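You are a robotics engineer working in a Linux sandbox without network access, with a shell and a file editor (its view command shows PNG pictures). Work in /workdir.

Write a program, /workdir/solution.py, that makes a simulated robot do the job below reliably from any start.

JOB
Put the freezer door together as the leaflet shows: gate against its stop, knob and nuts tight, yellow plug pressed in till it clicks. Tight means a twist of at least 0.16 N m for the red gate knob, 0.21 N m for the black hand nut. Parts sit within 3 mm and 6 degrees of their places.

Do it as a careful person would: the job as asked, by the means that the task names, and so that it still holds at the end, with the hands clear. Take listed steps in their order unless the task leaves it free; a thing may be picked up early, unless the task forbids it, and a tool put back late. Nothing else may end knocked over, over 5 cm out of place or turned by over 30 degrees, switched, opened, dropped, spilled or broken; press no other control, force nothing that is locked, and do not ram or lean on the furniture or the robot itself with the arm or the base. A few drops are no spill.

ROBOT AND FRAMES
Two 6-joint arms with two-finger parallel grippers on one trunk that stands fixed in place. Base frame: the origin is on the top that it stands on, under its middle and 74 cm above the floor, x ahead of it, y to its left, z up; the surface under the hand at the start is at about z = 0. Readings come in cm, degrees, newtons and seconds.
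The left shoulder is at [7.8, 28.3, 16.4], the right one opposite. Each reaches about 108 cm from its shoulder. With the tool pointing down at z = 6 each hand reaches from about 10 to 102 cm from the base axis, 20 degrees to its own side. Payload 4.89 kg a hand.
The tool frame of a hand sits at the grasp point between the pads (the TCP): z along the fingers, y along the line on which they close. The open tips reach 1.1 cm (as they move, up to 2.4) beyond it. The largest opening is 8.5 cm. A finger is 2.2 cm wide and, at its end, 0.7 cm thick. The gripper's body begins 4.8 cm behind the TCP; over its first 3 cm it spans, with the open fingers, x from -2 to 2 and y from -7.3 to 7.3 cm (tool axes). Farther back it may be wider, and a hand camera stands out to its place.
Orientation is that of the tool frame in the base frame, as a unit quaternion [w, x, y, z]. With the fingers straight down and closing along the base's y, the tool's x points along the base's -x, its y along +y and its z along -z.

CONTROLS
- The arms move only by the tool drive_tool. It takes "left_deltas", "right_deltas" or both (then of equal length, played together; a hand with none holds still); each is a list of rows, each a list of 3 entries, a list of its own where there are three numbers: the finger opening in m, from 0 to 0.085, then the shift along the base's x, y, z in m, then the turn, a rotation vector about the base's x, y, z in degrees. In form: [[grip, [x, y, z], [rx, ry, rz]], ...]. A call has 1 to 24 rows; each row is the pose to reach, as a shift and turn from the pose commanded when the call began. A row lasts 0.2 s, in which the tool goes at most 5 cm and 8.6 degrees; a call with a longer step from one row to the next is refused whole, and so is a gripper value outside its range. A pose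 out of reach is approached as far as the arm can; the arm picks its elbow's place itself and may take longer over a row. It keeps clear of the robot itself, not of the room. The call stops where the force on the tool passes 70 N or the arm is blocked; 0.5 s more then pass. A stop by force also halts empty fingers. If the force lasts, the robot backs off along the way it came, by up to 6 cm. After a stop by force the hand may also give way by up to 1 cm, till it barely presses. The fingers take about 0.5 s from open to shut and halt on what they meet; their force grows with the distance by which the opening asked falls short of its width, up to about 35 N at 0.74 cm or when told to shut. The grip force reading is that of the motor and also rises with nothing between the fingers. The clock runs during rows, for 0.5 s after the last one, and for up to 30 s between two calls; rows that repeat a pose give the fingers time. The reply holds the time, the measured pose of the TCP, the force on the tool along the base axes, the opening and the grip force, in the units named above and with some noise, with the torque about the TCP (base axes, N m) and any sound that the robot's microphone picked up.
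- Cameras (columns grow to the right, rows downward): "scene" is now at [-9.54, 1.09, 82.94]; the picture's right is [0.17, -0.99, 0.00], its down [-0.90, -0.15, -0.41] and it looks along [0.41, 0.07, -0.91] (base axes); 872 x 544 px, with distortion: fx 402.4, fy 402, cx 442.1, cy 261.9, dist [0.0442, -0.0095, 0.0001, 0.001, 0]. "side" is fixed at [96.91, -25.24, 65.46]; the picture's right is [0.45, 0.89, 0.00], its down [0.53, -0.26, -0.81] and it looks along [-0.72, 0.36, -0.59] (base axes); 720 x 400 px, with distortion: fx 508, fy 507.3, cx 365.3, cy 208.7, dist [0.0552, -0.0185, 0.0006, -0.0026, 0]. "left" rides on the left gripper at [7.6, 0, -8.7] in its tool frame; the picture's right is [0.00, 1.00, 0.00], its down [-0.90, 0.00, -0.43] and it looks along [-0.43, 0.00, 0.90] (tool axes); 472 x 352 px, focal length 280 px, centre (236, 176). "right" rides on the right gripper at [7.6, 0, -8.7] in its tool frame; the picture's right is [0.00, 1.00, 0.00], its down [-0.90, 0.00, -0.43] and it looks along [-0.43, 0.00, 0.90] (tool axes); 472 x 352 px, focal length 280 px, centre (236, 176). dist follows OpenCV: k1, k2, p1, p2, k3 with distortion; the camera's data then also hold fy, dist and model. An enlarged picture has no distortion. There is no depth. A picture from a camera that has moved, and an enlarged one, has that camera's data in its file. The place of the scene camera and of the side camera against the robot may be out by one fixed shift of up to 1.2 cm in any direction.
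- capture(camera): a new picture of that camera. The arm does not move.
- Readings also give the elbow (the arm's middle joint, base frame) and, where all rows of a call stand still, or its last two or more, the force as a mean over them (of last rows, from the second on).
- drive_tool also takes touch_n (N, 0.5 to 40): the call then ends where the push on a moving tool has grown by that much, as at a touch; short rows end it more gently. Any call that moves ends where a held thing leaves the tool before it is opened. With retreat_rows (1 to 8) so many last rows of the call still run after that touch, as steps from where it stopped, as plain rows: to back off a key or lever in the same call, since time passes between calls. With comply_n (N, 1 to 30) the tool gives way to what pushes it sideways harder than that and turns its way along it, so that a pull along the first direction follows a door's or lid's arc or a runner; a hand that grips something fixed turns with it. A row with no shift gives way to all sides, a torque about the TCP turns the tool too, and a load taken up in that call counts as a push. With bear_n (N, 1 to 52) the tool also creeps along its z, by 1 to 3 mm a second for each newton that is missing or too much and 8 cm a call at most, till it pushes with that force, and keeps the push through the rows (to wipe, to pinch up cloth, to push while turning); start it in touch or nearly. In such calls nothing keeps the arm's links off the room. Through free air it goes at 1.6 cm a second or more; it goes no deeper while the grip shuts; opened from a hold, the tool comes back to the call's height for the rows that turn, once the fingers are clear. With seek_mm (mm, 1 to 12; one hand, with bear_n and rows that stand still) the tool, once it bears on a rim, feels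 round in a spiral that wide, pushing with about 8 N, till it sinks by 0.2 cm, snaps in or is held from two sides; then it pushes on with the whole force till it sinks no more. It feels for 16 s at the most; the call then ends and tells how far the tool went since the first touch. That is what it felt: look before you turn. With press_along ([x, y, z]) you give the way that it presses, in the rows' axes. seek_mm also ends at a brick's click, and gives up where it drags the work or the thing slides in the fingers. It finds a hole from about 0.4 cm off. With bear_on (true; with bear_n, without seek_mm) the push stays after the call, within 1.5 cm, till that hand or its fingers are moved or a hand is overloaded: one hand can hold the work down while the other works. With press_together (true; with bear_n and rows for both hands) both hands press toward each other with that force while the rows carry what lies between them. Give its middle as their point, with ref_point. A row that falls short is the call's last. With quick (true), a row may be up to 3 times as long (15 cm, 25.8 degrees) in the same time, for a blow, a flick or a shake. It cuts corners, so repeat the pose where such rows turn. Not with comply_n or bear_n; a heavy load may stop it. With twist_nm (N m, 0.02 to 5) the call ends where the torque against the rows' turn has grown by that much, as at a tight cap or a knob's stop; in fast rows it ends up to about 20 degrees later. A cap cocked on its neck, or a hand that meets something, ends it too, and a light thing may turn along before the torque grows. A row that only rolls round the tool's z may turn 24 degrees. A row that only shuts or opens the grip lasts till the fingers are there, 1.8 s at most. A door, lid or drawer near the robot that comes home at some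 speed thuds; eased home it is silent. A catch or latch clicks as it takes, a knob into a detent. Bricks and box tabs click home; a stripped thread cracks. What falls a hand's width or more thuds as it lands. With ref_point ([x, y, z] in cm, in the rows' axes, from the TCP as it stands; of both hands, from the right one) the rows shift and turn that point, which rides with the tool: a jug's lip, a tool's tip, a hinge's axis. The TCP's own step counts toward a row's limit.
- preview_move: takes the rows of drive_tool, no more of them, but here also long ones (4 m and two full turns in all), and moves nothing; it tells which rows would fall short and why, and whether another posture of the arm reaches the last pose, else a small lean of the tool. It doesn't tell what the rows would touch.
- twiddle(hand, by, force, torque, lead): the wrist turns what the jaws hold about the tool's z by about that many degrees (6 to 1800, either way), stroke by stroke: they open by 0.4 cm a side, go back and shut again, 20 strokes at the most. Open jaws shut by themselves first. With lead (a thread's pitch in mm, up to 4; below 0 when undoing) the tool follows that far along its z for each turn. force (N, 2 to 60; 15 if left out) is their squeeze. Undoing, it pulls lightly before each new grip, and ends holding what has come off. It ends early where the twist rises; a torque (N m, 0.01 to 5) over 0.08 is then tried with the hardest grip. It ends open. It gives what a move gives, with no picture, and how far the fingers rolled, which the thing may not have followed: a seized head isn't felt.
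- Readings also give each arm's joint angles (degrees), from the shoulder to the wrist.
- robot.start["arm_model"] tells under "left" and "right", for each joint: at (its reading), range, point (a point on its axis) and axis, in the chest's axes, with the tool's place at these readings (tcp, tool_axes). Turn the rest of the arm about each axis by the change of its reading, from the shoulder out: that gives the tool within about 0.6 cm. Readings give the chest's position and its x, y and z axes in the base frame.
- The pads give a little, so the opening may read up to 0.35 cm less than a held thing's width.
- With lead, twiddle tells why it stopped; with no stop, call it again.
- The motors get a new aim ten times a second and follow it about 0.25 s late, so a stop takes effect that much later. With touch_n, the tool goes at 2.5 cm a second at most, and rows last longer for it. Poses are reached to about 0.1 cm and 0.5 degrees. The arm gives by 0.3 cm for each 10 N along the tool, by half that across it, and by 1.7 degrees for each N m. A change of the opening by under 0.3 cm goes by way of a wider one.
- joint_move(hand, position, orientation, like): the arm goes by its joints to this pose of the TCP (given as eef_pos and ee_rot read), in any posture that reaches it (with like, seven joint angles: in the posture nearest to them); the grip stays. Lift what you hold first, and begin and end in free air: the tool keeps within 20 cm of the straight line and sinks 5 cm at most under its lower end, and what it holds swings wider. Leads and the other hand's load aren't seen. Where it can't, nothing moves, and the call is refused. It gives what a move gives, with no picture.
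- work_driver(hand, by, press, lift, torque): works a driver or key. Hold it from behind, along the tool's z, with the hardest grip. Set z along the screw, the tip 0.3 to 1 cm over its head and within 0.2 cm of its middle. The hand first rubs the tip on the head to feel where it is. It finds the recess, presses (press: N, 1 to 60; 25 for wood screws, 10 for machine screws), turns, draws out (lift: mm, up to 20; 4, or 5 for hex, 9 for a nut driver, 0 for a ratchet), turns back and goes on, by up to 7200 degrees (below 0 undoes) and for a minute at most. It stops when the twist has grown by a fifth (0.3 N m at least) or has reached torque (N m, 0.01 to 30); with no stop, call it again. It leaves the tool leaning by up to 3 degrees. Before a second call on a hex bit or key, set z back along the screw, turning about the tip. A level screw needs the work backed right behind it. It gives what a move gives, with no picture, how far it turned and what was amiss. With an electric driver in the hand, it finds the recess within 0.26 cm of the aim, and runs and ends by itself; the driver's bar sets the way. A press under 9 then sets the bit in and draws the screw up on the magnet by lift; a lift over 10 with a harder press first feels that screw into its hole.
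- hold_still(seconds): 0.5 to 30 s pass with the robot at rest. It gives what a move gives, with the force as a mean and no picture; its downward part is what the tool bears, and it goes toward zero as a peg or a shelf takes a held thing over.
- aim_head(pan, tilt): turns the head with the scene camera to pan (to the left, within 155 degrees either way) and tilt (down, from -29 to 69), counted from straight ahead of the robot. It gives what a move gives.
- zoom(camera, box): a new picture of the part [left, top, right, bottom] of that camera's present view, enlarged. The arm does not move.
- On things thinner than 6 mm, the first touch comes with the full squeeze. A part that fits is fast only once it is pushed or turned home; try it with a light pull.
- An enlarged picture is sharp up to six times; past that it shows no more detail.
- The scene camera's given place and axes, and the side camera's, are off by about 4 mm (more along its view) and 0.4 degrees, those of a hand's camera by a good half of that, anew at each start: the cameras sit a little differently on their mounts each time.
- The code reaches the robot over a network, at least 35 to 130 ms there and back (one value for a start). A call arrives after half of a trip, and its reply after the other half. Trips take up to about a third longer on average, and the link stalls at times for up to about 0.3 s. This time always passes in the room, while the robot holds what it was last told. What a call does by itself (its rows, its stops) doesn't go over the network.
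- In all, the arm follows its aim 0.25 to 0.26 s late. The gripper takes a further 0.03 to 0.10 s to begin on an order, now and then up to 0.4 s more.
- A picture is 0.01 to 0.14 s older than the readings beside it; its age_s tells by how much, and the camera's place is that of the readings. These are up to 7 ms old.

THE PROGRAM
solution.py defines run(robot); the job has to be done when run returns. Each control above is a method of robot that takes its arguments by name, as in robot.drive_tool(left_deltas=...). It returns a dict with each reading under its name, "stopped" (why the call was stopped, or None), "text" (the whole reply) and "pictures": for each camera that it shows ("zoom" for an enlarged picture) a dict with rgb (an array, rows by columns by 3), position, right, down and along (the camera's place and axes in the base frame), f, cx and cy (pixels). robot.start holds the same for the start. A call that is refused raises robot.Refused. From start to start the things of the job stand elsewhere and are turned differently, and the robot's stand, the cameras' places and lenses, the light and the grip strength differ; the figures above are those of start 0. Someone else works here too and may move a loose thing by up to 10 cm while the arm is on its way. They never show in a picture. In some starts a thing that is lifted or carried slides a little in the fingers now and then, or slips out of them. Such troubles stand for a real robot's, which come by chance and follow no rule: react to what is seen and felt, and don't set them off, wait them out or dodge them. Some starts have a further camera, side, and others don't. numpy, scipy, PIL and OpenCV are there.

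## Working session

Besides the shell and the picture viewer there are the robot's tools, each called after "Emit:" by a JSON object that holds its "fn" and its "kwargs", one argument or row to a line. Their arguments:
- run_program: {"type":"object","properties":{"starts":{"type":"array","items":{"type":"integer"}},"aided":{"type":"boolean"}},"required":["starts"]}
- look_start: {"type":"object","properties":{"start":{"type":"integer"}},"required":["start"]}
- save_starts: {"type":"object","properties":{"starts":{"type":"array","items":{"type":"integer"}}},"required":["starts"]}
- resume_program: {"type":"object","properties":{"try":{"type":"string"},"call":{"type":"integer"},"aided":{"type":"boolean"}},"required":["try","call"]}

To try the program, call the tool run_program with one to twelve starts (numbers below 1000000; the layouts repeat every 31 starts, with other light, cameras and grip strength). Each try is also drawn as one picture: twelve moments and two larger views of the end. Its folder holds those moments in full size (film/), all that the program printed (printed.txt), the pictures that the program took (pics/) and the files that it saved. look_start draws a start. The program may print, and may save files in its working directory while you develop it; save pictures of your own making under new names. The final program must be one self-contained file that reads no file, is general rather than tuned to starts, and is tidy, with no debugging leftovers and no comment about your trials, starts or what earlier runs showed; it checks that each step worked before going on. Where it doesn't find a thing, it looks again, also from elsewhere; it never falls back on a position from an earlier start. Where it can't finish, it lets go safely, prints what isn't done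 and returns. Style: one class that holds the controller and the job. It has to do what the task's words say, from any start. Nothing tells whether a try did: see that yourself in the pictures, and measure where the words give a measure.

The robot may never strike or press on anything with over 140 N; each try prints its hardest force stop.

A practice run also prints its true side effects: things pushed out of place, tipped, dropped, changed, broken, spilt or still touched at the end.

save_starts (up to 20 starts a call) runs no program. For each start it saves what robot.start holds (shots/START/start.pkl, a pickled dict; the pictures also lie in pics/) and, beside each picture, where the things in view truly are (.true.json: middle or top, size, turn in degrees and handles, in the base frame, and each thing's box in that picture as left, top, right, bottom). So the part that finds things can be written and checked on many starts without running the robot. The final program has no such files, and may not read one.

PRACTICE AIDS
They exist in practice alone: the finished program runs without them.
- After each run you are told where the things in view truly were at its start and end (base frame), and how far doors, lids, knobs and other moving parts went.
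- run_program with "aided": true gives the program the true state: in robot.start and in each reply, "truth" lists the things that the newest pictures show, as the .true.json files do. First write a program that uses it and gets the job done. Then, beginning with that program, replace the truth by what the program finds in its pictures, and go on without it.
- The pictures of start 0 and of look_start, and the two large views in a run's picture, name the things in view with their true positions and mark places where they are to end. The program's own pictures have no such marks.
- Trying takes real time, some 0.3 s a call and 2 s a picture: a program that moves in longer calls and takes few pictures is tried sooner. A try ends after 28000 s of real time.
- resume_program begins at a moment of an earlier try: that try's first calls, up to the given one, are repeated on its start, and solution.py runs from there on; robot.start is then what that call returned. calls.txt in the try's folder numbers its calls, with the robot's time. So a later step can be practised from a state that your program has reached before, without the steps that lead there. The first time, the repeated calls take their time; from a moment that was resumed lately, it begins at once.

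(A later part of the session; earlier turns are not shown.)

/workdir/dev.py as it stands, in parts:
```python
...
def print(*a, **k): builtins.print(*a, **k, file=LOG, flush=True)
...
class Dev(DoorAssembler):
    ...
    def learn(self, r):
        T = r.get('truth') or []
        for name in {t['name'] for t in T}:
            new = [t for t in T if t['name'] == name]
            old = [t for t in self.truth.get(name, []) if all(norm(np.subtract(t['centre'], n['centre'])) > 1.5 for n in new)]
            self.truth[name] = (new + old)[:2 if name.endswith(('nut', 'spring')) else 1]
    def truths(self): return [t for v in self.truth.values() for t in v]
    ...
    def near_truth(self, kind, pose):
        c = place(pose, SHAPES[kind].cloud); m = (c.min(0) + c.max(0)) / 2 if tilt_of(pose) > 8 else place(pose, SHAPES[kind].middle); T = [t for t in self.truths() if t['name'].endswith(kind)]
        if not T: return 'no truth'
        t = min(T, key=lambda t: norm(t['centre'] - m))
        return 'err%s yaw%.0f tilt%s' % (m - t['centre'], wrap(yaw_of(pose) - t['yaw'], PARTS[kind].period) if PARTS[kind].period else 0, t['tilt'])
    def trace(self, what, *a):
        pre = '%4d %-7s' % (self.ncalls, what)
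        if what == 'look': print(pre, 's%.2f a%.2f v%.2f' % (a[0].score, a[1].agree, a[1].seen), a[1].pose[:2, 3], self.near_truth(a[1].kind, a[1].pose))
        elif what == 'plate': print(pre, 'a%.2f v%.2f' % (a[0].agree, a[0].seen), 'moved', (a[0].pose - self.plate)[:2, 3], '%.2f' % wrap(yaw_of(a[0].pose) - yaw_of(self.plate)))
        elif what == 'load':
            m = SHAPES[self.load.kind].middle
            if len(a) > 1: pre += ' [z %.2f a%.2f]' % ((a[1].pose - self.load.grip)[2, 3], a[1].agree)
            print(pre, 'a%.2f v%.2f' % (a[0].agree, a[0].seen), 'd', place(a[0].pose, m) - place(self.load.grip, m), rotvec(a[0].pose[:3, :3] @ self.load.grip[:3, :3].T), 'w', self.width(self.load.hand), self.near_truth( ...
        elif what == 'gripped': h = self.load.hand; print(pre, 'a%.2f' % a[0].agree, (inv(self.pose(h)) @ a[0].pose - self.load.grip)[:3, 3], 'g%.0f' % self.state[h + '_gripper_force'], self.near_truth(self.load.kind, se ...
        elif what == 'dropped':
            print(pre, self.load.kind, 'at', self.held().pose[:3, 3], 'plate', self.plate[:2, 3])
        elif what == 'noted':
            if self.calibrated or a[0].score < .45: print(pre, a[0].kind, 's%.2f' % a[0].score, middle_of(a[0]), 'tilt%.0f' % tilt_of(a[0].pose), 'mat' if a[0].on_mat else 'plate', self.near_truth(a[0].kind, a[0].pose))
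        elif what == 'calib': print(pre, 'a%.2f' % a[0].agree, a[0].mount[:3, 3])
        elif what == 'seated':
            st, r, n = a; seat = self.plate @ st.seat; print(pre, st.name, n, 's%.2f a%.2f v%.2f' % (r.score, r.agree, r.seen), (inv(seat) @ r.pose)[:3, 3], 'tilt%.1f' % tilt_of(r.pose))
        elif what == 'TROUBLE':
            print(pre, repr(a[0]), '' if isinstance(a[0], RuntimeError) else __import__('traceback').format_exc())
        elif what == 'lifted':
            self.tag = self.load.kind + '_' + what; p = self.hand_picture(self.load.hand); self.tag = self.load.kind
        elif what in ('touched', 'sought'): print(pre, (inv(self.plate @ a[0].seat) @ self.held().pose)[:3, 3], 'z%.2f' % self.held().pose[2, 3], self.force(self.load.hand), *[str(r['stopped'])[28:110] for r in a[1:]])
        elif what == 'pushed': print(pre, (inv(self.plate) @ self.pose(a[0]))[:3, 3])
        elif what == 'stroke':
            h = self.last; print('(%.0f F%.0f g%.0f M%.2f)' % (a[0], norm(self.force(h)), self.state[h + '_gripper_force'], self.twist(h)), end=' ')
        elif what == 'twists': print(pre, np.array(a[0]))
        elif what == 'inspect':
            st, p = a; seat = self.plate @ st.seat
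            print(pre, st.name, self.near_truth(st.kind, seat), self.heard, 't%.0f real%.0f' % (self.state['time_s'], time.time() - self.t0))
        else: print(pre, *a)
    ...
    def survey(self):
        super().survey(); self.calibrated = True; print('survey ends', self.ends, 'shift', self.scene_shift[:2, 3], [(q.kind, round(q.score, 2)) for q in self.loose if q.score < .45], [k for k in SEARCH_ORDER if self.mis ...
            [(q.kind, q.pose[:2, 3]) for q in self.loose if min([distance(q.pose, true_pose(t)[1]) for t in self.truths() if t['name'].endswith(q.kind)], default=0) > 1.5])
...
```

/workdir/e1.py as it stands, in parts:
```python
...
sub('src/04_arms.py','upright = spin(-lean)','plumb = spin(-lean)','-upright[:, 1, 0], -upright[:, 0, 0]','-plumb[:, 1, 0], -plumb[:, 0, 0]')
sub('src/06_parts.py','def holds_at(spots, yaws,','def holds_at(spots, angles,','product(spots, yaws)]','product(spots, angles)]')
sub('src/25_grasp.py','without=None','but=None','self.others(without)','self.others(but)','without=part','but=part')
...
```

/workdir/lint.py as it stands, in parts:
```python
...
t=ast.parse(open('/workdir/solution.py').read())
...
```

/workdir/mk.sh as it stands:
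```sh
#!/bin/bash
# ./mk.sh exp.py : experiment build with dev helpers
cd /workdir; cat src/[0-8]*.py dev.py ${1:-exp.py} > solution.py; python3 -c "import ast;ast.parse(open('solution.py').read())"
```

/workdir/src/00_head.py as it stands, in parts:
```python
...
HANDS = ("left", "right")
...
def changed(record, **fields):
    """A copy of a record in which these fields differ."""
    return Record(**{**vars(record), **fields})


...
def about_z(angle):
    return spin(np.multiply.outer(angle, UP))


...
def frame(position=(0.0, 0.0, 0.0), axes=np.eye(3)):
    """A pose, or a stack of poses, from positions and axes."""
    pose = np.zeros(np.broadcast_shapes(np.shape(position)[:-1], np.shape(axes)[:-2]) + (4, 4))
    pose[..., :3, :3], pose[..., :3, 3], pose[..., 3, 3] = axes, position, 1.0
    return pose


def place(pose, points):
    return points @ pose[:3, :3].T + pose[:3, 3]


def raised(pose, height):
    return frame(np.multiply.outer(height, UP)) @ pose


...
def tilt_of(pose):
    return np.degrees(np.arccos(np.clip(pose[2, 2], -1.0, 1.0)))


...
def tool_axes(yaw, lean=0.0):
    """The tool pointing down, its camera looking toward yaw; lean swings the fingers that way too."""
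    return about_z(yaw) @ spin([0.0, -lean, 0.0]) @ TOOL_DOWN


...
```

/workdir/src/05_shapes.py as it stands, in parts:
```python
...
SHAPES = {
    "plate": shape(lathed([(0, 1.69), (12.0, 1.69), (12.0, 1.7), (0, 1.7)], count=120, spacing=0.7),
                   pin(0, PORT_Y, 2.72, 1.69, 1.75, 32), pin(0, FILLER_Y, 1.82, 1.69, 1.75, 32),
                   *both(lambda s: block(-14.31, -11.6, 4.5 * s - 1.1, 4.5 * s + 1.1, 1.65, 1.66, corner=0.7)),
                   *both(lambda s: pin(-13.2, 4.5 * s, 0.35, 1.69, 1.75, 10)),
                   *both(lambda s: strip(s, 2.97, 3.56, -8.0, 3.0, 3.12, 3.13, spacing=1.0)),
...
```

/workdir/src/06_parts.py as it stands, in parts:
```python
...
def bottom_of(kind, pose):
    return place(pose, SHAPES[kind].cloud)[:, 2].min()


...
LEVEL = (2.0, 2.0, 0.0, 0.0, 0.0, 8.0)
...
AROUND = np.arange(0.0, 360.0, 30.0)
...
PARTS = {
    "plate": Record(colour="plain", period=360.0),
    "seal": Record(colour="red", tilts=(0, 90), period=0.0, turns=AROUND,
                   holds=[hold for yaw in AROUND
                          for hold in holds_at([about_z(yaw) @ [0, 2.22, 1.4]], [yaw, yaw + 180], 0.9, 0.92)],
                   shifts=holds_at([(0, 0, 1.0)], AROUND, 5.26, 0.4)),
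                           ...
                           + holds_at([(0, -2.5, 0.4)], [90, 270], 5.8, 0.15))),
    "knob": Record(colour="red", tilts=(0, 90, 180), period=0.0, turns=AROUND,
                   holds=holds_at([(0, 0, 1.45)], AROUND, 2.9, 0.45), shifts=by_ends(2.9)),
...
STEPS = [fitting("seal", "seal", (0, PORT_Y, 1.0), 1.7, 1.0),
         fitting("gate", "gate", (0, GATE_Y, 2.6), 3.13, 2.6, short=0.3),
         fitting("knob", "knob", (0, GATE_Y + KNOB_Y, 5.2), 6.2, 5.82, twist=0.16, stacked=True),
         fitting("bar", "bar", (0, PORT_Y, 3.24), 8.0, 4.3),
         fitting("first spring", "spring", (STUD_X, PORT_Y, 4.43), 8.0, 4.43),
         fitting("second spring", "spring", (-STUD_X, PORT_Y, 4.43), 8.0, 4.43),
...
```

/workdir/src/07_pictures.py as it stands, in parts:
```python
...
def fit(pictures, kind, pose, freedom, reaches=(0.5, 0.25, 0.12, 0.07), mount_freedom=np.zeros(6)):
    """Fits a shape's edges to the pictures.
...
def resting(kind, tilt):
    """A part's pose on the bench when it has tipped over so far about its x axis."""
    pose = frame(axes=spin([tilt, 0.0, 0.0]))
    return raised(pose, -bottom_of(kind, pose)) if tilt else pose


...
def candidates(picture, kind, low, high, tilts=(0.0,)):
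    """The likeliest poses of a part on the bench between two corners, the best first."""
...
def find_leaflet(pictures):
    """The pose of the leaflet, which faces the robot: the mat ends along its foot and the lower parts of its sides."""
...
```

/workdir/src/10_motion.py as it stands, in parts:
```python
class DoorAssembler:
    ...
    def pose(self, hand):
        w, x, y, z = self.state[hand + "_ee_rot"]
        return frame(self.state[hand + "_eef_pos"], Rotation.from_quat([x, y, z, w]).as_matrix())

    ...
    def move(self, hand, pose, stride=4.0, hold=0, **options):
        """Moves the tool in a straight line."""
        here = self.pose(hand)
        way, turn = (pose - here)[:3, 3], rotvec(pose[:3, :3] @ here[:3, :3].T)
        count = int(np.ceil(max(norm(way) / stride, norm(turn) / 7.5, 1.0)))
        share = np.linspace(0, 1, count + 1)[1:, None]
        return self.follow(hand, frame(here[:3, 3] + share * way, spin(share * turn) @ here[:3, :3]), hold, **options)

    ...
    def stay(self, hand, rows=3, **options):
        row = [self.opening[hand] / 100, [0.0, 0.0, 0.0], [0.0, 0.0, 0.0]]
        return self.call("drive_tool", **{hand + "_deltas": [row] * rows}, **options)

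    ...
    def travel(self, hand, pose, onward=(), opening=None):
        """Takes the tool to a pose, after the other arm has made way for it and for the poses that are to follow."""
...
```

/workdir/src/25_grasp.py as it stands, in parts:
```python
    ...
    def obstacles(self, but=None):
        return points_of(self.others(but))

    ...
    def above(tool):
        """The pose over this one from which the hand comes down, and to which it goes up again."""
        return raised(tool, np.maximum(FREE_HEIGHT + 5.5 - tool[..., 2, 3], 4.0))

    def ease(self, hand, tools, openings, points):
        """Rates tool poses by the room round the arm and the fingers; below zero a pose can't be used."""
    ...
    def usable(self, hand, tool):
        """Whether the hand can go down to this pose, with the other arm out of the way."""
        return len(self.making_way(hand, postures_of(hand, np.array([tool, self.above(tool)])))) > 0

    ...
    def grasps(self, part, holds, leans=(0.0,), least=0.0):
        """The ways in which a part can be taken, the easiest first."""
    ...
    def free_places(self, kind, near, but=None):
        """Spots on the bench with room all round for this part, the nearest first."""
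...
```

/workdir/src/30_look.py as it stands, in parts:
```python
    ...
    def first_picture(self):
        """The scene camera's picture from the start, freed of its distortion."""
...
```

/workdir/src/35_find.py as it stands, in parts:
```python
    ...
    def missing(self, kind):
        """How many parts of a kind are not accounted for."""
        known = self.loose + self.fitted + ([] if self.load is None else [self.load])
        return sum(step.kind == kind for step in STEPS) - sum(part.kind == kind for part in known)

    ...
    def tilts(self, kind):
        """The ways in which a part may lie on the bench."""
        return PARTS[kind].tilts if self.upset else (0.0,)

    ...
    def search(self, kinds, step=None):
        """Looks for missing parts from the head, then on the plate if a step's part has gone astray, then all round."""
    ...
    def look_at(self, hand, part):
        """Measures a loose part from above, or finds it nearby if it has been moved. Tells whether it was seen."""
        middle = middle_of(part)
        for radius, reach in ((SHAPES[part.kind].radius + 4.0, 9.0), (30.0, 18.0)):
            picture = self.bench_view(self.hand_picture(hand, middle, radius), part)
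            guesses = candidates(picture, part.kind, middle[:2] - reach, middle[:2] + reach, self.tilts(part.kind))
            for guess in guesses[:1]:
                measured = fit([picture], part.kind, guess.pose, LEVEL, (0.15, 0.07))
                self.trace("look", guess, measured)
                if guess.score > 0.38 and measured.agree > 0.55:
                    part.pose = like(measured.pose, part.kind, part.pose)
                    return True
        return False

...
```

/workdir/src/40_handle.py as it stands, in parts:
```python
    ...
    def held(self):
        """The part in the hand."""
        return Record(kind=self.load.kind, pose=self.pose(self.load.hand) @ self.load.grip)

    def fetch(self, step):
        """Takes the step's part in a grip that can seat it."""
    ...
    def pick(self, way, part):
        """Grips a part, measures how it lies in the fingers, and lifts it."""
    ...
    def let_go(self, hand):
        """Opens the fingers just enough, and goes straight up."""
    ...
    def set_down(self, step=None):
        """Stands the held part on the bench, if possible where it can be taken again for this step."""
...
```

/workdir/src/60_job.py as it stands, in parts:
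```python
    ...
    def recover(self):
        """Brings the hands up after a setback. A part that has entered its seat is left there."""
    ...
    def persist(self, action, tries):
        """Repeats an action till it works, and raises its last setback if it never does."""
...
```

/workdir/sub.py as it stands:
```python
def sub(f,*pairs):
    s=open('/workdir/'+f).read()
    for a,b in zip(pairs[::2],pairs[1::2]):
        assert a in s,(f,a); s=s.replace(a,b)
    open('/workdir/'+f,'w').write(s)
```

View /workdir/pics/x.png

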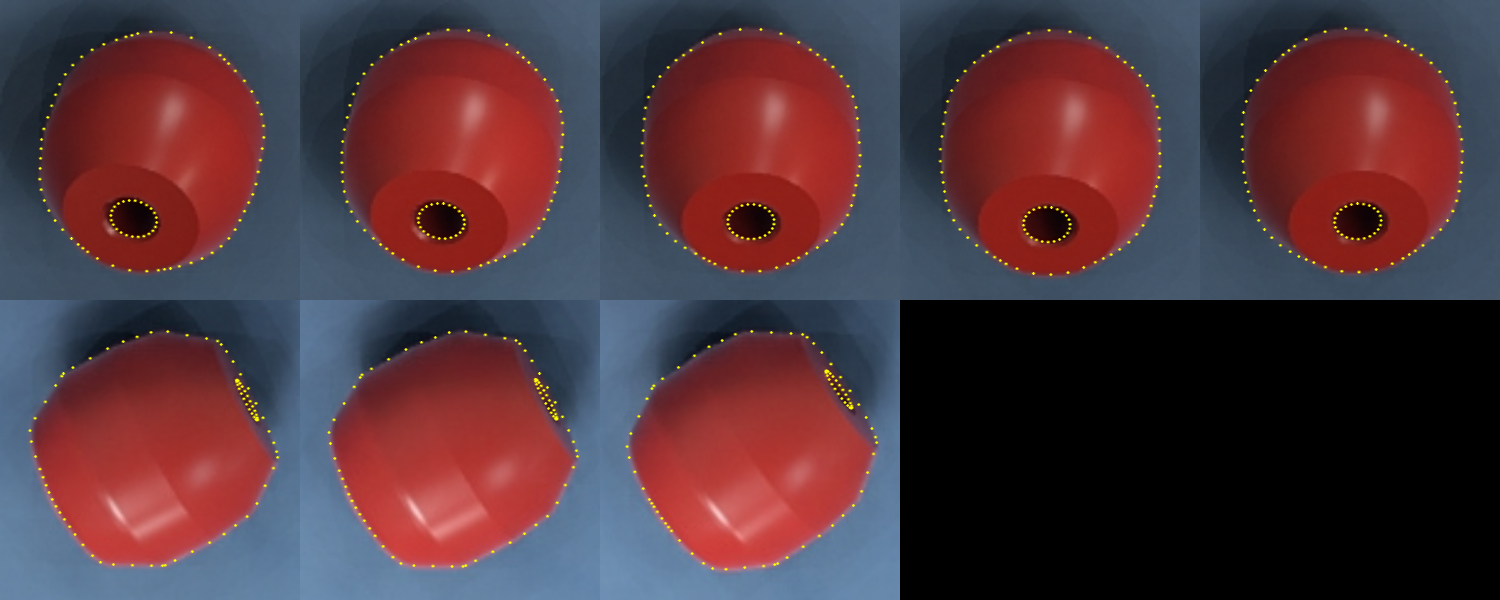

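```bash
cd /workdir && ./py - <<'E'
from sub import sub
sub('src/06_parts.py','"knob": Record(colour="red", tilts=(0, 90, 180)','"knob": Record(colour="red", tilts=(0, 90, 160)')
E
cat > exp_tumble.py <<'E'
def run(robot):
    j = Dev(robot); j.first = j.first_picture(); j.leaflet = find_leaflet([j.first]); j.survey(); j.upset = True
    rng = np.random.default_rng(int(abs(j.plate[0, 3]) * 10))
    def truth(kind, near):
        for h in HANDS: j.learn(robot.capture(camera=h))
        return min([t for t in j.truths() if t['name'].endswith(kind)], key=lambda t: norm(t['centre'] - near))
    def tip(part, turn):
        """turns the part over by turn, about a level line"""
        kind = part.kind; mid = SHAPES[kind].middle; pts = j.obstacles(but=part)
        holds = [h for h in PARTS[kind].holds if tilt_of(part.pose) < 10 or abs(h.across[0]) < .01]
        for way in j.grasps(part, holds, (-45., 38.)):
            lean = way.lean - np.sign(way.lean) * turn
            R = frame(axes=tool_axes(way.hold.yaw, lean)) @ way.grip
            if tilt_of(R) < tilt_of(part.pose) + 40: continue
            R = frame(-np.r_[place(R, mid)[:2], bottom_of(kind, R)]) @ R
            for spot in j.free_places(kind, way.tool[:3, 3], but=part)[:40:2]:
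                poses = frame(spot, about_z(rng.permutation(AROUND))) @ R; tools = poses @ inv(way.grip)
                e = j.ease(way.hand, tools, (way.hold.width, way.hold.opening), pts)
                for i in np.flatnonzero(e > .3):
                    if j.usable(way.hand, tools[i]):
                        h = way.hand; way.direct = False; tool = tools[i]
                        j.travel(h, j.above(way.tool), [way.tool], way.hold.opening); j.pick(way, part)
                        j.travel(h, j.above(tool), [tool]); j.move(h, raised(tool, 2.)); j.move(h, raised(tool, -1.), stride=.2, touch_n=3.); j.stay(h); j.let_go(h)
                        robot.hold_still(seconds=2); t = truth(kind, spot); print('TIPPED', kind, 'aim %.0f' % tilt_of(poses[i]), t['centre'], t['tilt'], 'axis', poses[i][:3, 2])
                        a = poses[i][:3, 2]; P = frame(axes=about_z(np.degrees(np.arctan2(a[0], -a[1])))) @ resting(kind, min(t['tilt'], 179))
                        P = frame(np.r_[t['centre'][:2] - place(P, mid)[:2], 0]) @ P
                        return Record(kind=kind, on_mat=True, pose=P)
        raise RuntimeError('cannot tip')
    for kind, times in PLAN:
        step = next(s for s in STEPS if s.kind == kind); j.tag = kind; print('=====', kind, times)
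        try:
            if j.missing(kind): j.search([kind], step)
            part = next(p for p in j.loose if p.kind == kind)
            for _ in range(times): part = tip(part, 83.)
            j.persist(lambda: j.fetch(step), 6)
            print('RESULT', kind, times, j.near_truth(kind, j.held().pose), 'calls', j.ncalls, 'real %.0f' % (time.time() - j.t0))
            j.set_down(step)
        except RuntimeError as e:
            print('FAILED', kind, times, e); j.recover()
            if j.load: j.set_down()
        j.mistaken, j.balked = [], []
PLAN = [('knob', 1), ('knob', 2), ('nut', 2), ('neck', 2), ('knob', 2)]
E
./mk.sh exp_tumble.py && ./py lint.py | tail -2
```

```text
{'leaflet', 'load', 'plate', 'loose'}
unknown set() unused {'run'}
```

Emit:
{"fn": "run_program", "kwargs": {
  "starts": [4,8,13],
  "aided": true
}}

```text
start 4: the program ran to its end; ended at 299 s after 217 calls; force stops 0; side effects: none; picture: runs/040_start4/film.png
truly, at the start (base frame, cm): round steel door plate middle [24.4, 2.1, 4.0], turned 179.0 degrees; red port seal middle [43.5, 18.6, 0.8], turned -100.0 degrees; white slide gate middle [21.2, 40.8, 1.8], turned 63.0 degrees; pressure bar middle [24.4, -33.2, 0.6], turned 6.0 degrees; gate spring middle [11.4, -13.0, 1.0], turned -143.0 degrees; gate spring middle [44.7, 0.1, 1.0], turned 42.0 degrees; steel chute middle [42.3, 36.7, 2.5], turned -149.0 degrees; steel filler neck middle [45.2, -20.3, 2.4], turned -42.0 degrees; black hand nut middle [14.8, -24.9, 0.9], turned -172.0 degrees; black hand nut middle [23.2, -23.4, 0.9], turned -96.0 degrees; red gate knob middle [20.0, 21.4, 1.5], turned -123.0 degrees; yellow filler plug middle [28.4, -16.0, 1.4], turned 68.0 degrees; door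 leaflet middle [62.3, 4.7, 13.3], turned -95.0 degrees
truly, at the end (base frame, cm): round steel door plate middle [24.4, 2.1, 4.0], turned 179.0 degrees; red port seal middle [43.5, 18.6, 0.8], turned -100.0 degrees; white slide gate middle [21.2, 40.8, 1.8], turned 63.0 degrees; pressure bar middle [24.4, -33.2, 0.6], turned 6.0 degrees; gate spring middle [11.4, -13.0, 1.0], turned -143.0 degrees; gate spring middle [44.7, 0.1, 1.0], turned 42.0 degrees; steel chute middle [42.3, 36.7, 2.5], turned -149.0 degrees; steel filler neck middle [44.9, -20.9, 2.2], turned 60.0 degrees; black hand nut middle [18.0, -20.7, 1.6], turned 180.0 degrees; black hand nut middle [23.2, -23.4, 0.9], turned -96.0 degrees; red gate knob middle [21.2, 21.1, 1.5], turned 120.0 degrees; yellow filler plug middle [28.4, -16.0, 1.4], turned 68.0 degrees

start 8: the program ran to its end; ended at 314 s after 227 calls; force stops 0; side effects: none; picture: runs/040_start8/film.png
truly, at the start (base frame, cm): round steel door plate middle [29.2, 1.4, 4.0], turned -91.0 degrees; red port seal middle [49.2, 21.9, 0.8], turned -92.0 degrees; white slide gate middle [24.0, 26.0, 1.8], turned 67.0 degrees; pressure bar middle [14.0, -28.5, 0.6], turned 110.0 degrees; gate spring middle [29.8, -17.8, 1.0], turned 107.0 degrees; gate spring middle [21.7, -21.3, 1.0], turned 2.0 degrees; steel chute middle [44.6, 1.7, 2.5], turned -81.0 degrees; steel filler neck middle [44.8, -17.6, 2.4], turned -84.0 degrees; black hand nut middle [32.6, -25.6, 0.9], turned -31.0 degrees; black hand nut middle [43.1, -35.4, 0.9], turned -72.0 degrees; red gate knob middle [35.2, 20.7, 1.5], turned -33.0 degrees; yellow filler plug middle [34.1, -34.1, 1.4], turned -134.0 degrees; door leaflet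 middle [61.9, -9.4, 13.3], turned -83.0 degrees
truly, at the end (base frame, cm): round steel door plate middle [29.2, 1.4, 4.0], turned -91.0 degrees; red port seal middle [49.2, 21.9, 0.8], turned -92.0 degrees; white slide gate middle [24.0, 26.0, 1.8], turned 67.0 degrees; pressure bar middle [14.0, -28.5, 0.6], turned 110.0 degrees; gate spring middle [29.8, -17.8, 1.0], turned 107.0 degrees; gate spring middle [21.7, -21.3, 1.0], turned 2.0 degrees; steel chute middle [44.6, 1.7, 2.5], turned -81.0 degrees; steel filler neck middle [42.0, -18.0, 2.2], turned 0.0 degrees; black hand nut middle [32.6, -25.6, 0.9], turned -31.0 degrees; black hand nut middle [42.0, -36.5, 1.5], turned -120.0 degrees; red gate knob middle [35.9, 20.7, 1.5], turned 27.0 degrees; yellow filler plug middle [34.1, -34.1, 1.4], turned -134.0 degrees

start 13: the program ran to its end; ended at 278 s after 200 calls; force stops 0; side effects: none; picture: runs/040_start13/film.png
truly, at the start (base frame, cm): round steel door plate middle [28.2, -5.3, 4.0], turned 93.0 degrees; red port seal middle [22.5, 36.0, 0.8], turned 157.0 degrees; white slide gate middle [9.4, 21.8, 1.8], turned 100.0 degrees; pressure bar middle [9.7, -28.2, 0.6], turned 122.0 degrees; gate spring middle [27.1, -24.5, 1.0], turned -46.0 degrees; gate spring middle [17.8, -25.7, 1.0], turned -61.0 degrees; steel chute middle [27.7, 26.3, 2.5], turned 103.0 degrees; steel filler neck middle [18.6, -47.1, 2.4], turned 52.0 degrees; black hand nut middle [28.3, -39.8, 0.9], turned -67.0 degrees; black hand nut middle [24.9, -33.7, 0.9], turned 129.0 degrees; red gate knob middle [22.6, 15.8, 1.5], turned 66.0 degrees; yellow filler plug middle [47.7, -34.2, 1.4], turned 135.0 degrees; door leaflet middle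 [57.9, 1.4, 13.3], turned -83.0 degrees; glove carton middle [63.0, 41.0, 6.0], turned -95.0 degrees
truly, at the end (base frame, cm): round steel door plate middle [28.2, -5.3, 4.0], turned 93.0 degrees; red port seal middle [22.5, 36.0, 0.8], turned 157.0 degrees; white slide gate middle [9.4, 21.8, 1.8], turned 100.0 degrees; pressure bar middle [9.7, -28.2, 0.6], turned 122.0 degrees; gate spring middle [27.1, -24.5, 1.0], turned -46.0 degrees; gate spring middle [17.8, -25.7, 1.0], turned -61.0 degrees; steel chute middle [27.7, 26.3, 2.5], turned 103.0 degrees; steel filler neck middle [21.3, -45.1, 2.2], turned -90.0 degrees; black hand nut middle [29.8, -41.5, 1.5], turned 145.0 degrees; black hand nut middle [24.9, -33.7, 0.9], turned 129.0 degrees; red gate knob middle [23.9, 14.9, 1.5], turned 120.0 degrees; yellow filler plug middle [47.7, -34.2, 1.4], turned 135.0 degrees
```

```bash
cd /workdir; for s in 4 8 13; do echo "#### $s"; grep -v -E "calib|gripped" runs/040_start$s/log.txt | cut -c1-170; done
```

```text
#### 4
survey ends [-62.  70.] shift [-0.36 -0.31] [] [] []
===== knob 1
  42 PICK knob left lean-45 w2.9 tilt0 shift
TIPPED knob aim 83 [20.8, 20.8, 1.5] 90 axis [-0.86 -0.5   0.12]
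  73 noted   knob s0.68 [20.71 20.97  1.46] tilt90 mat err[-0.05  0.18 -0.04] yaw0 tilt90
  76 look    s0.82 a0.62 v0.90 [20.77 20.76] err[-0.03 -0.04 -0.05] yaw0 tilt90
  82 look    s0.79 a1.00 v1.00 [22.06 21.49] err[ 0.03  0.01 -0.04] yaw0 tilt90
  87 look    s0.75 a1.00 v0.93 [22.13 21.49] err[ 0.1   0.01 -0.04] yaw0 tilt90
  87 PICK knob left lean40 w2.9 tilt90 shift
 111 look    s0.87 a0.98 v1.00 [21.17 20.93] err[ 0.07  0.03 -0.05] yaw0 tilt0
 111 PICK knob right lean0 w2.9 tilt0 
RESULT knob 1 err[ 0.03  0.08 -0.  ] yaw0 tilt0 calls 118 real 240
===== knob 2
 131 PICK knob left lean-45 w2.9 tilt0 shift
TIPPED knob aim 83 [21.2, 21.1, 1.5] 90 axis [0.86 0.5  0.12]
FAILED knob 2 cannot tip
===== nut 2
 150 PICK nut right lean-45 w3.1 tilt0 shift
TIPPED nut aim 83 [18.0, -20.7, 1.6] 90 axis [0.   0.99 0.12]
FAILED nut 2 cannot tip
===== neck 2
 171 PICK neck right lean38 w4.3 tilt0 shift
TIPPED neck aim 83 [44.9, -20.9, 2.2] 90 axis [-0.86  0.5   0.12]
FAILED neck 2 cannot tip
===== knob 2
 203 noted   knob s0.62 [21.03 21.24  1.46] tilt90 mat err[-0.12  0.15 -0.04] yaw0 tilt90
FAILED knob 2 cannot tip
#### 8
survey ends [-68.  65.] shift [-0.48  0.43] [] [] []
===== knob 1
  42 PICK knob left lean-45 w2.9 tilt0 shift
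TIPPED knob aim 83 [36.1, 20.8, 1.5] 91 axis [-0.   -0.99  0.12]
  72 noted   knob s0.58 [36.32 21.18  1.46] tilt90 mat err[ 0.21  0.4  -0.04] yaw0 tilt91
  75 look    s0.82 a0.60 v1.00 [36.15 20.73] err[ 0.05 -0.07 -0.05] yaw0 tilt91
  78 look    s0.80 a1.00 v1.00 [36.15 22.25] err[ 0.04  0.   -0.04] yaw0 tilt91
  81 look    s0.80 a0.58 v1.00 [36.11 20.72] err[ 0.01 -0.08 -0.05] yaw0 tilt91
  84 look    s0.69 a0.81 v1.00 [36.11 22.24] err[ 0.02 -0.01 -0.04] yaw0 tilt91
  87 look    s0.82 a0.58 v1.00 [36.15 20.72] err[ 0.05 -0.08 -0.05] yaw0 tilt91
  90 look    s0.80 a1.00 v1.00 [36.13 22.25] err[ 0.03  0.01 -0.04] yaw0 tilt91
  93 look    s0.81 a0.58 v1.00 [36.12 20.72] err[ 0.02 -0.08 -0.05] yaw0 tilt91
  96 look    s0.71 a0.78 v1.00 [36.14 22.24] err[ 0.04 -0.01 -0.04] yaw0 tilt91
  99 look    s0.81 a1.00 v1.00 [36.13 22.25] err[ 0.07  0.01 -0.04] yaw0 tilt91
  99 PICK knob left lean30 w2.9 tilt90 shift
 120 look    s0.88 a0.95 v1.00 [36.47 20.67] err[-0.03  0.07 -0.05] yaw0 tilt0
 120 PICK knob left lean0 w2.9 tilt0 
RESULT knob 1 err[-0.02  0.02 -0.05] yaw0 tilt0 calls 129 real 257
===== knob 2
 140 PICK knob left lean-45 w2.9 tilt0 shift
TIPPED knob aim 83 [35.9, 20.7, 1.5] 91 axis [ 0.5  -0.86  0.12]
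FAILED knob 2 cannot tip
===== nut 2
 161 PICK nut right lean38 w3.1 tilt0 shift
TIPPED nut aim 83 [42.0, -36.5, 1.5] 90 axis [ 0.86 -0.5   0.12]
FAILED nut 2 cannot tip
===== neck 2
 180 PICK neck right lean38 w4.3 tilt0 shift
TIPPED neck aim 83 [42.0, -18.0, 2.2] 90 axis [0.   0.99 0.12]
FAILED neck 2 cannot tip
===== knob 2
 213 noted   knob s0.55 [36.07 21.11  1.46] tilt90 mat err[ 0.15  0.45 -0.04] yaw0 tilt91
FAILED knob 2 cannot tip
#### 13
survey ends [-72.  59.] shift [0.04 0.47] [] [] []
===== knob 1
  43 PICK knob left lean-45 w2.9 tilt0 shift
TIPPED knob aim 83 [24.0, 14.8, 1.5] 90 axis [-0.   -0.99  0.12]
  71 noted   knob s0.56 [24.02 14.89  1.46] tilt90 mat err[ 0.03  0.09 -0.04] yaw0 tilt90
  74 look    s0.81 a1.00 v1.00 [23.98 16.22] err[ 0.01 -0.02 -0.04] yaw0 tilt90
  74 PICK knob right lean30 w2.9 tilt90 shift
  94 look    s0.86 a0.98 v1.00 [24.43 14.98] err[-0.07 -0.02 -0.05] yaw0 tilt0
  94 PICK knob right lean0 w2.9 tilt0 
RESULT knob 1 err[-0.06  0.05 -0.04] yaw0 tilt0 calls 102 real 214
===== knob 2
 115 PICK knob left lean-45 w2.9 tilt0 shift
TIPPED knob aim 83 [23.9, 14.9, 1.5] 90 axis [-0.86 -0.5   0.12]
FAILED knob 2 cannot tip
===== nut 2
 134 PICK nut right lean-45 w3.1 tilt0 shift
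TIPPED nut aim 83 [29.8, -41.5, 1.5] 90 axis [0.5  0.86 0.12]
FAILED nut 2 cannot tip
===== neck 2
 154 PICK neck right lean-45 w4.3 tilt0 shift
TIPPED neck aim 83 [21.3, -45.1, 2.2] 90 axis [ 0.99 -0.    0.12]
FAILED neck 2 cannot tip
===== knob 2
 186 noted   knob s0.57 [23.88 15.06  1.46] tilt90 mat err[ 0.01  0.17 -0.04] yaw0 tilt90
FAILED knob 2 cannot tip
```

```bash
cd /workdir && ./py - <<'E'
from sub import sub
sub('src/35_find.py','''            guesses = candidates(picture, part.kind, middle[:2] - reach, middle[:2] + reach, self.tilts(part.kind))
            for guess in guesses[:1]:
                measured = fit([picture], part.kind, guess.pose, LEVEL, (0.15, 0.07))
                self.trace("look", guess, measured)
                if guess.score > 0.38 and measured.agree > 0.55:
''','''            fits = [changed(fit([picture], part.kind, guess.pose, LEVEL, (0.15, 0.07)), score=guess.score)
                    for tilt in self.tilts(part.kind)
                    for guess in candidates(picture, part.kind, middle[:2] - reach, middle[:2] + reach, [tilt])[:1]]
            for measured in sorted(fits, key=lambda option: -option.score * (0.5 + option.agree))[:1]:
                self.trace("look", measured, measured, fits)
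                if measured.score > 0.38 and measured.agree > 0.55:
''')
sub('dev.py',"self.near_truth(a[1].kind, a[1].pose))\n","self.near_truth(a[1].kind, a[1].pose), *(['| saw %.0f' % tilt_of(a[1].pose), a[1].pose[:2, 2], ' '.join('%.0f:%.2f/%.2f' % (tilt_of(f.pose), f.score, f.agree) for f in a[2])] if len(a[2]) > 1 else []))\n")
sub('exp_tumble.py','abs(h.across[0]) < .01','abs(h.across[1]) < .01',"PLAN = [('knob', 1), ('knob', 2), ('nut', 2), ('neck', 2), ('knob', 2)]","PLAN = [('knob', 2), ('nut', 2), ('neck', 2), ('knob', 1), ('plug', 2), ('knob', 2)]")
E
./mk.sh exp_tumble.py && ./py lint.py | tail -1
```

```text
unknown set() unused {'run'}
```

Emit:
{"fn": "run_program", "kwargs": {
  "starts": [4,8,13],
  "aided": true
}}

```text
start 4: the program ran to its end; ended at 497 s after 379 calls; force stops 0; side effects: none; picture: runs/041_start4/film.png
truly, at the start (base frame, cm): round steel door plate middle [24.4, 2.1, 4.0], turned 179.0 degrees; red port seal middle [43.5, 18.6, 0.8], turned -100.0 degrees; white slide gate middle [21.2, 40.8, 1.8], turned 63.0 degrees; pressure bar middle [24.4, -33.2, 0.6], turned 6.0 degrees; gate spring middle [11.4, -13.0, 1.0], turned -143.0 degrees; gate spring middle [44.7, 0.1, 1.0], turned 42.0 degrees; steel chute middle [42.3, 36.7, 2.5], turned -149.0 degrees; steel filler neck middle [45.2, -20.3, 2.4], turned -42.0 degrees; black hand nut middle [14.8, -24.9, 0.9], turned -172.0 degrees; black hand nut middle [23.2, -23.4, 0.9], turned -96.0 degrees; red gate knob middle [20.0, 21.4, 1.5], turned -123.0 degrees; yellow filler plug middle [28.4, -16.0, 1.4], turned 68.0 degrees; door leaflet middle [62.3, 4.7, 13.3], turned -95.0 degrees
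truly, at the end (base frame, cm): round steel door plate middle [24.4, 2.1, 4.0], turned 179.0 degrees; red port seal middle [43.5, 18.6, 0.8], turned -100.0 degrees; white slide gate middle [21.2, 40.8, 1.8], turned 63.0 degrees; pressure bar middle [24.4, -33.2, 0.6], turned 6.0 degrees; gate spring middle [11.4, -13.0, 1.0], turned -143.0 degrees; gate spring middle [44.7, 0.1, 1.0], turned 42.0 degrees; steel chute middle [42.3, 36.7, 2.5], turned -149.0 degrees; steel filler neck middle [25.8, -19.6, 2.2], turned -72.0 degrees; black hand nut middle [17.8, -20.7, 1.6], turned 0.0 degrees; black hand nut middle [23.1, -23.5, 0.9], turned -96.0 degrees; red gate knob middle [36.0, 9.2, 1.6], turned 19.0 degrees; yellow filler plug middle [27.6, -15.1, 1.4], turned 71.0 degrees; door leaflet middle [62.3, 4.7, 13.3], turned -95.0 degrees

start 8: the program ran to its end; ended at 1486 s after 1078 calls; force stops 0; side effects: none; picture: runs/041_start8/film.png
truly, at the start (base frame, cm): round steel door plate middle [29.2, 1.4, 4.0], turned -91.0 degrees; red port seal middle [49.2, 21.9, 0.8], turned -92.0 degrees; white slide gate middle [24.0, 26.0, 1.8], turned 67.0 degrees; pressure bar middle [14.0, -28.5, 0.6], turned 110.0 degrees; gate spring middle [29.8, -17.8, 1.0], turned 107.0 degrees; gate spring middle [21.7, -21.3, 1.0], turned 2.0 degrees; steel chute middle [44.6, 1.7, 2.5], turned -81.0 degrees; steel filler neck middle [44.8, -17.6, 2.4], turned -84.0 degrees; black hand nut middle [32.6, -25.6, 0.9], turned -31.0 degrees; black hand nut middle [43.1, -35.4, 0.9], turned -72.0 degrees; red gate knob middle [35.2, 20.7, 1.5], turned -33.0 degrees; yellow filler plug middle [34.1, -34.1, 1.4], turned -134.0 degrees; door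 leaflet middle [61.9, -9.4, 13.3], turned -83.0 degrees
truly, at the end (base frame, cm): round steel door plate middle [29.2, 1.4, 4.0], turned -91.0 degrees; red port seal middle [49.2, 21.9, 0.8], turned -92.0 degrees; white slide gate middle [24.0, 26.0, 1.8], turned 67.0 degrees; pressure bar middle [14.0, -28.5, 0.6], turned 110.0 degrees; gate spring middle [29.8, -17.8, 1.0], turned 107.0 degrees; gate spring middle [21.7, -21.3, 1.0], turned 2.0 degrees; steel chute middle [44.6, 1.7, 2.5], turned -81.0 degrees; steel filler neck middle [41.9, -18.1, 2.4], turned -132.0 degrees; black hand nut middle [32.6, -25.6, 0.9], turned -31.0 degrees; black hand nut middle [42.0, -36.0, 0.9], turned -120.0 degrees; red gate knob middle [36.0, 21.0, 1.5], turned -99.0 degrees; yellow filler plug middle [36.2, -39.0, 2.4], turned -34.0 degrees; door leaflet middle [61.9, -9.4, 13.3], turned -83.0 degrees; glove carton middle [68.0, 46.0, 6.0], turned -95.0 degrees

start 13: the program ran to its end; ended at 394 s after 271 calls; force stops 0; side effects: none; picture: runs/041_start13/film.png
truly, at the start (base frame, cm): round steel door plate middle [28.2, -5.3, 4.0], turned 93.0 degrees; red port seal middle [22.5, 36.0, 0.8], turned 157.0 degrees; white slide gate middle [9.4, 21.8, 1.8], turned 100.0 degrees; pressure bar middle [9.7, -28.2, 0.6], turned 122.0 degrees; gate spring middle [27.1, -24.5, 1.0], turned -46.0 degrees; gate spring middle [17.8, -25.7, 1.0], turned -61.0 degrees; steel chute middle [27.7, 26.3, 2.5], turned 103.0 degrees; steel filler neck middle [18.6, -47.1, 2.4], turned 52.0 degrees; black hand nut middle [28.3, -39.8, 0.9], turned -67.0 degrees; black hand nut middle [24.9, -33.7, 0.9], turned 129.0 degrees; red gate knob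 middle [22.6, 15.8, 1.5], turned 66.0 degrees; yellow filler plug middle [47.7, -34.2, 1.4], turned 135.0 degrees; door leaflet middle [57.9, 1.4, 13.3], turned -83.0 degrees; glove carton middle [63.0, 41.0, 6.0], turned -95.0 degrees
truly, at the end (base frame, cm): round steel door plate middle [28.2, -5.3, 4.0], turned 93.0 degrees; red port seal middle [22.5, 36.0, 0.8], turned 157.0 degrees; white slide gate middle [9.4, 21.8, 1.8], turned 100.0 degrees; pressure bar middle [9.7, -28.2, 0.6], turned 122.0 degrees; gate spring middle [27.1, -24.5, 1.0], turned -46.0 degrees; gate spring middle [17.8, -25.7, 1.0], turned -61.0 degrees; steel chute middle [27.7, 26.3, 2.5], turned 103.0 degrees; steel filler neck middle [21.4, -45.2, 2.2], turned -90.0 degrees; black hand nut middle [29.9, -42.1, 0.9], turned 60.0 degrees; black hand nut middle [24.9, -33.7, 0.9], turned 129.0 degrees; red gate knob middle [24.4, 14.8, 1.4], turned -180.0 degrees; yellow filler plug middle [47.9, -30.5, 1.4], turned -66.0 degrees; door leaflet middle [57.9, 1.4, 13.3], turned -83.0 degrees
```

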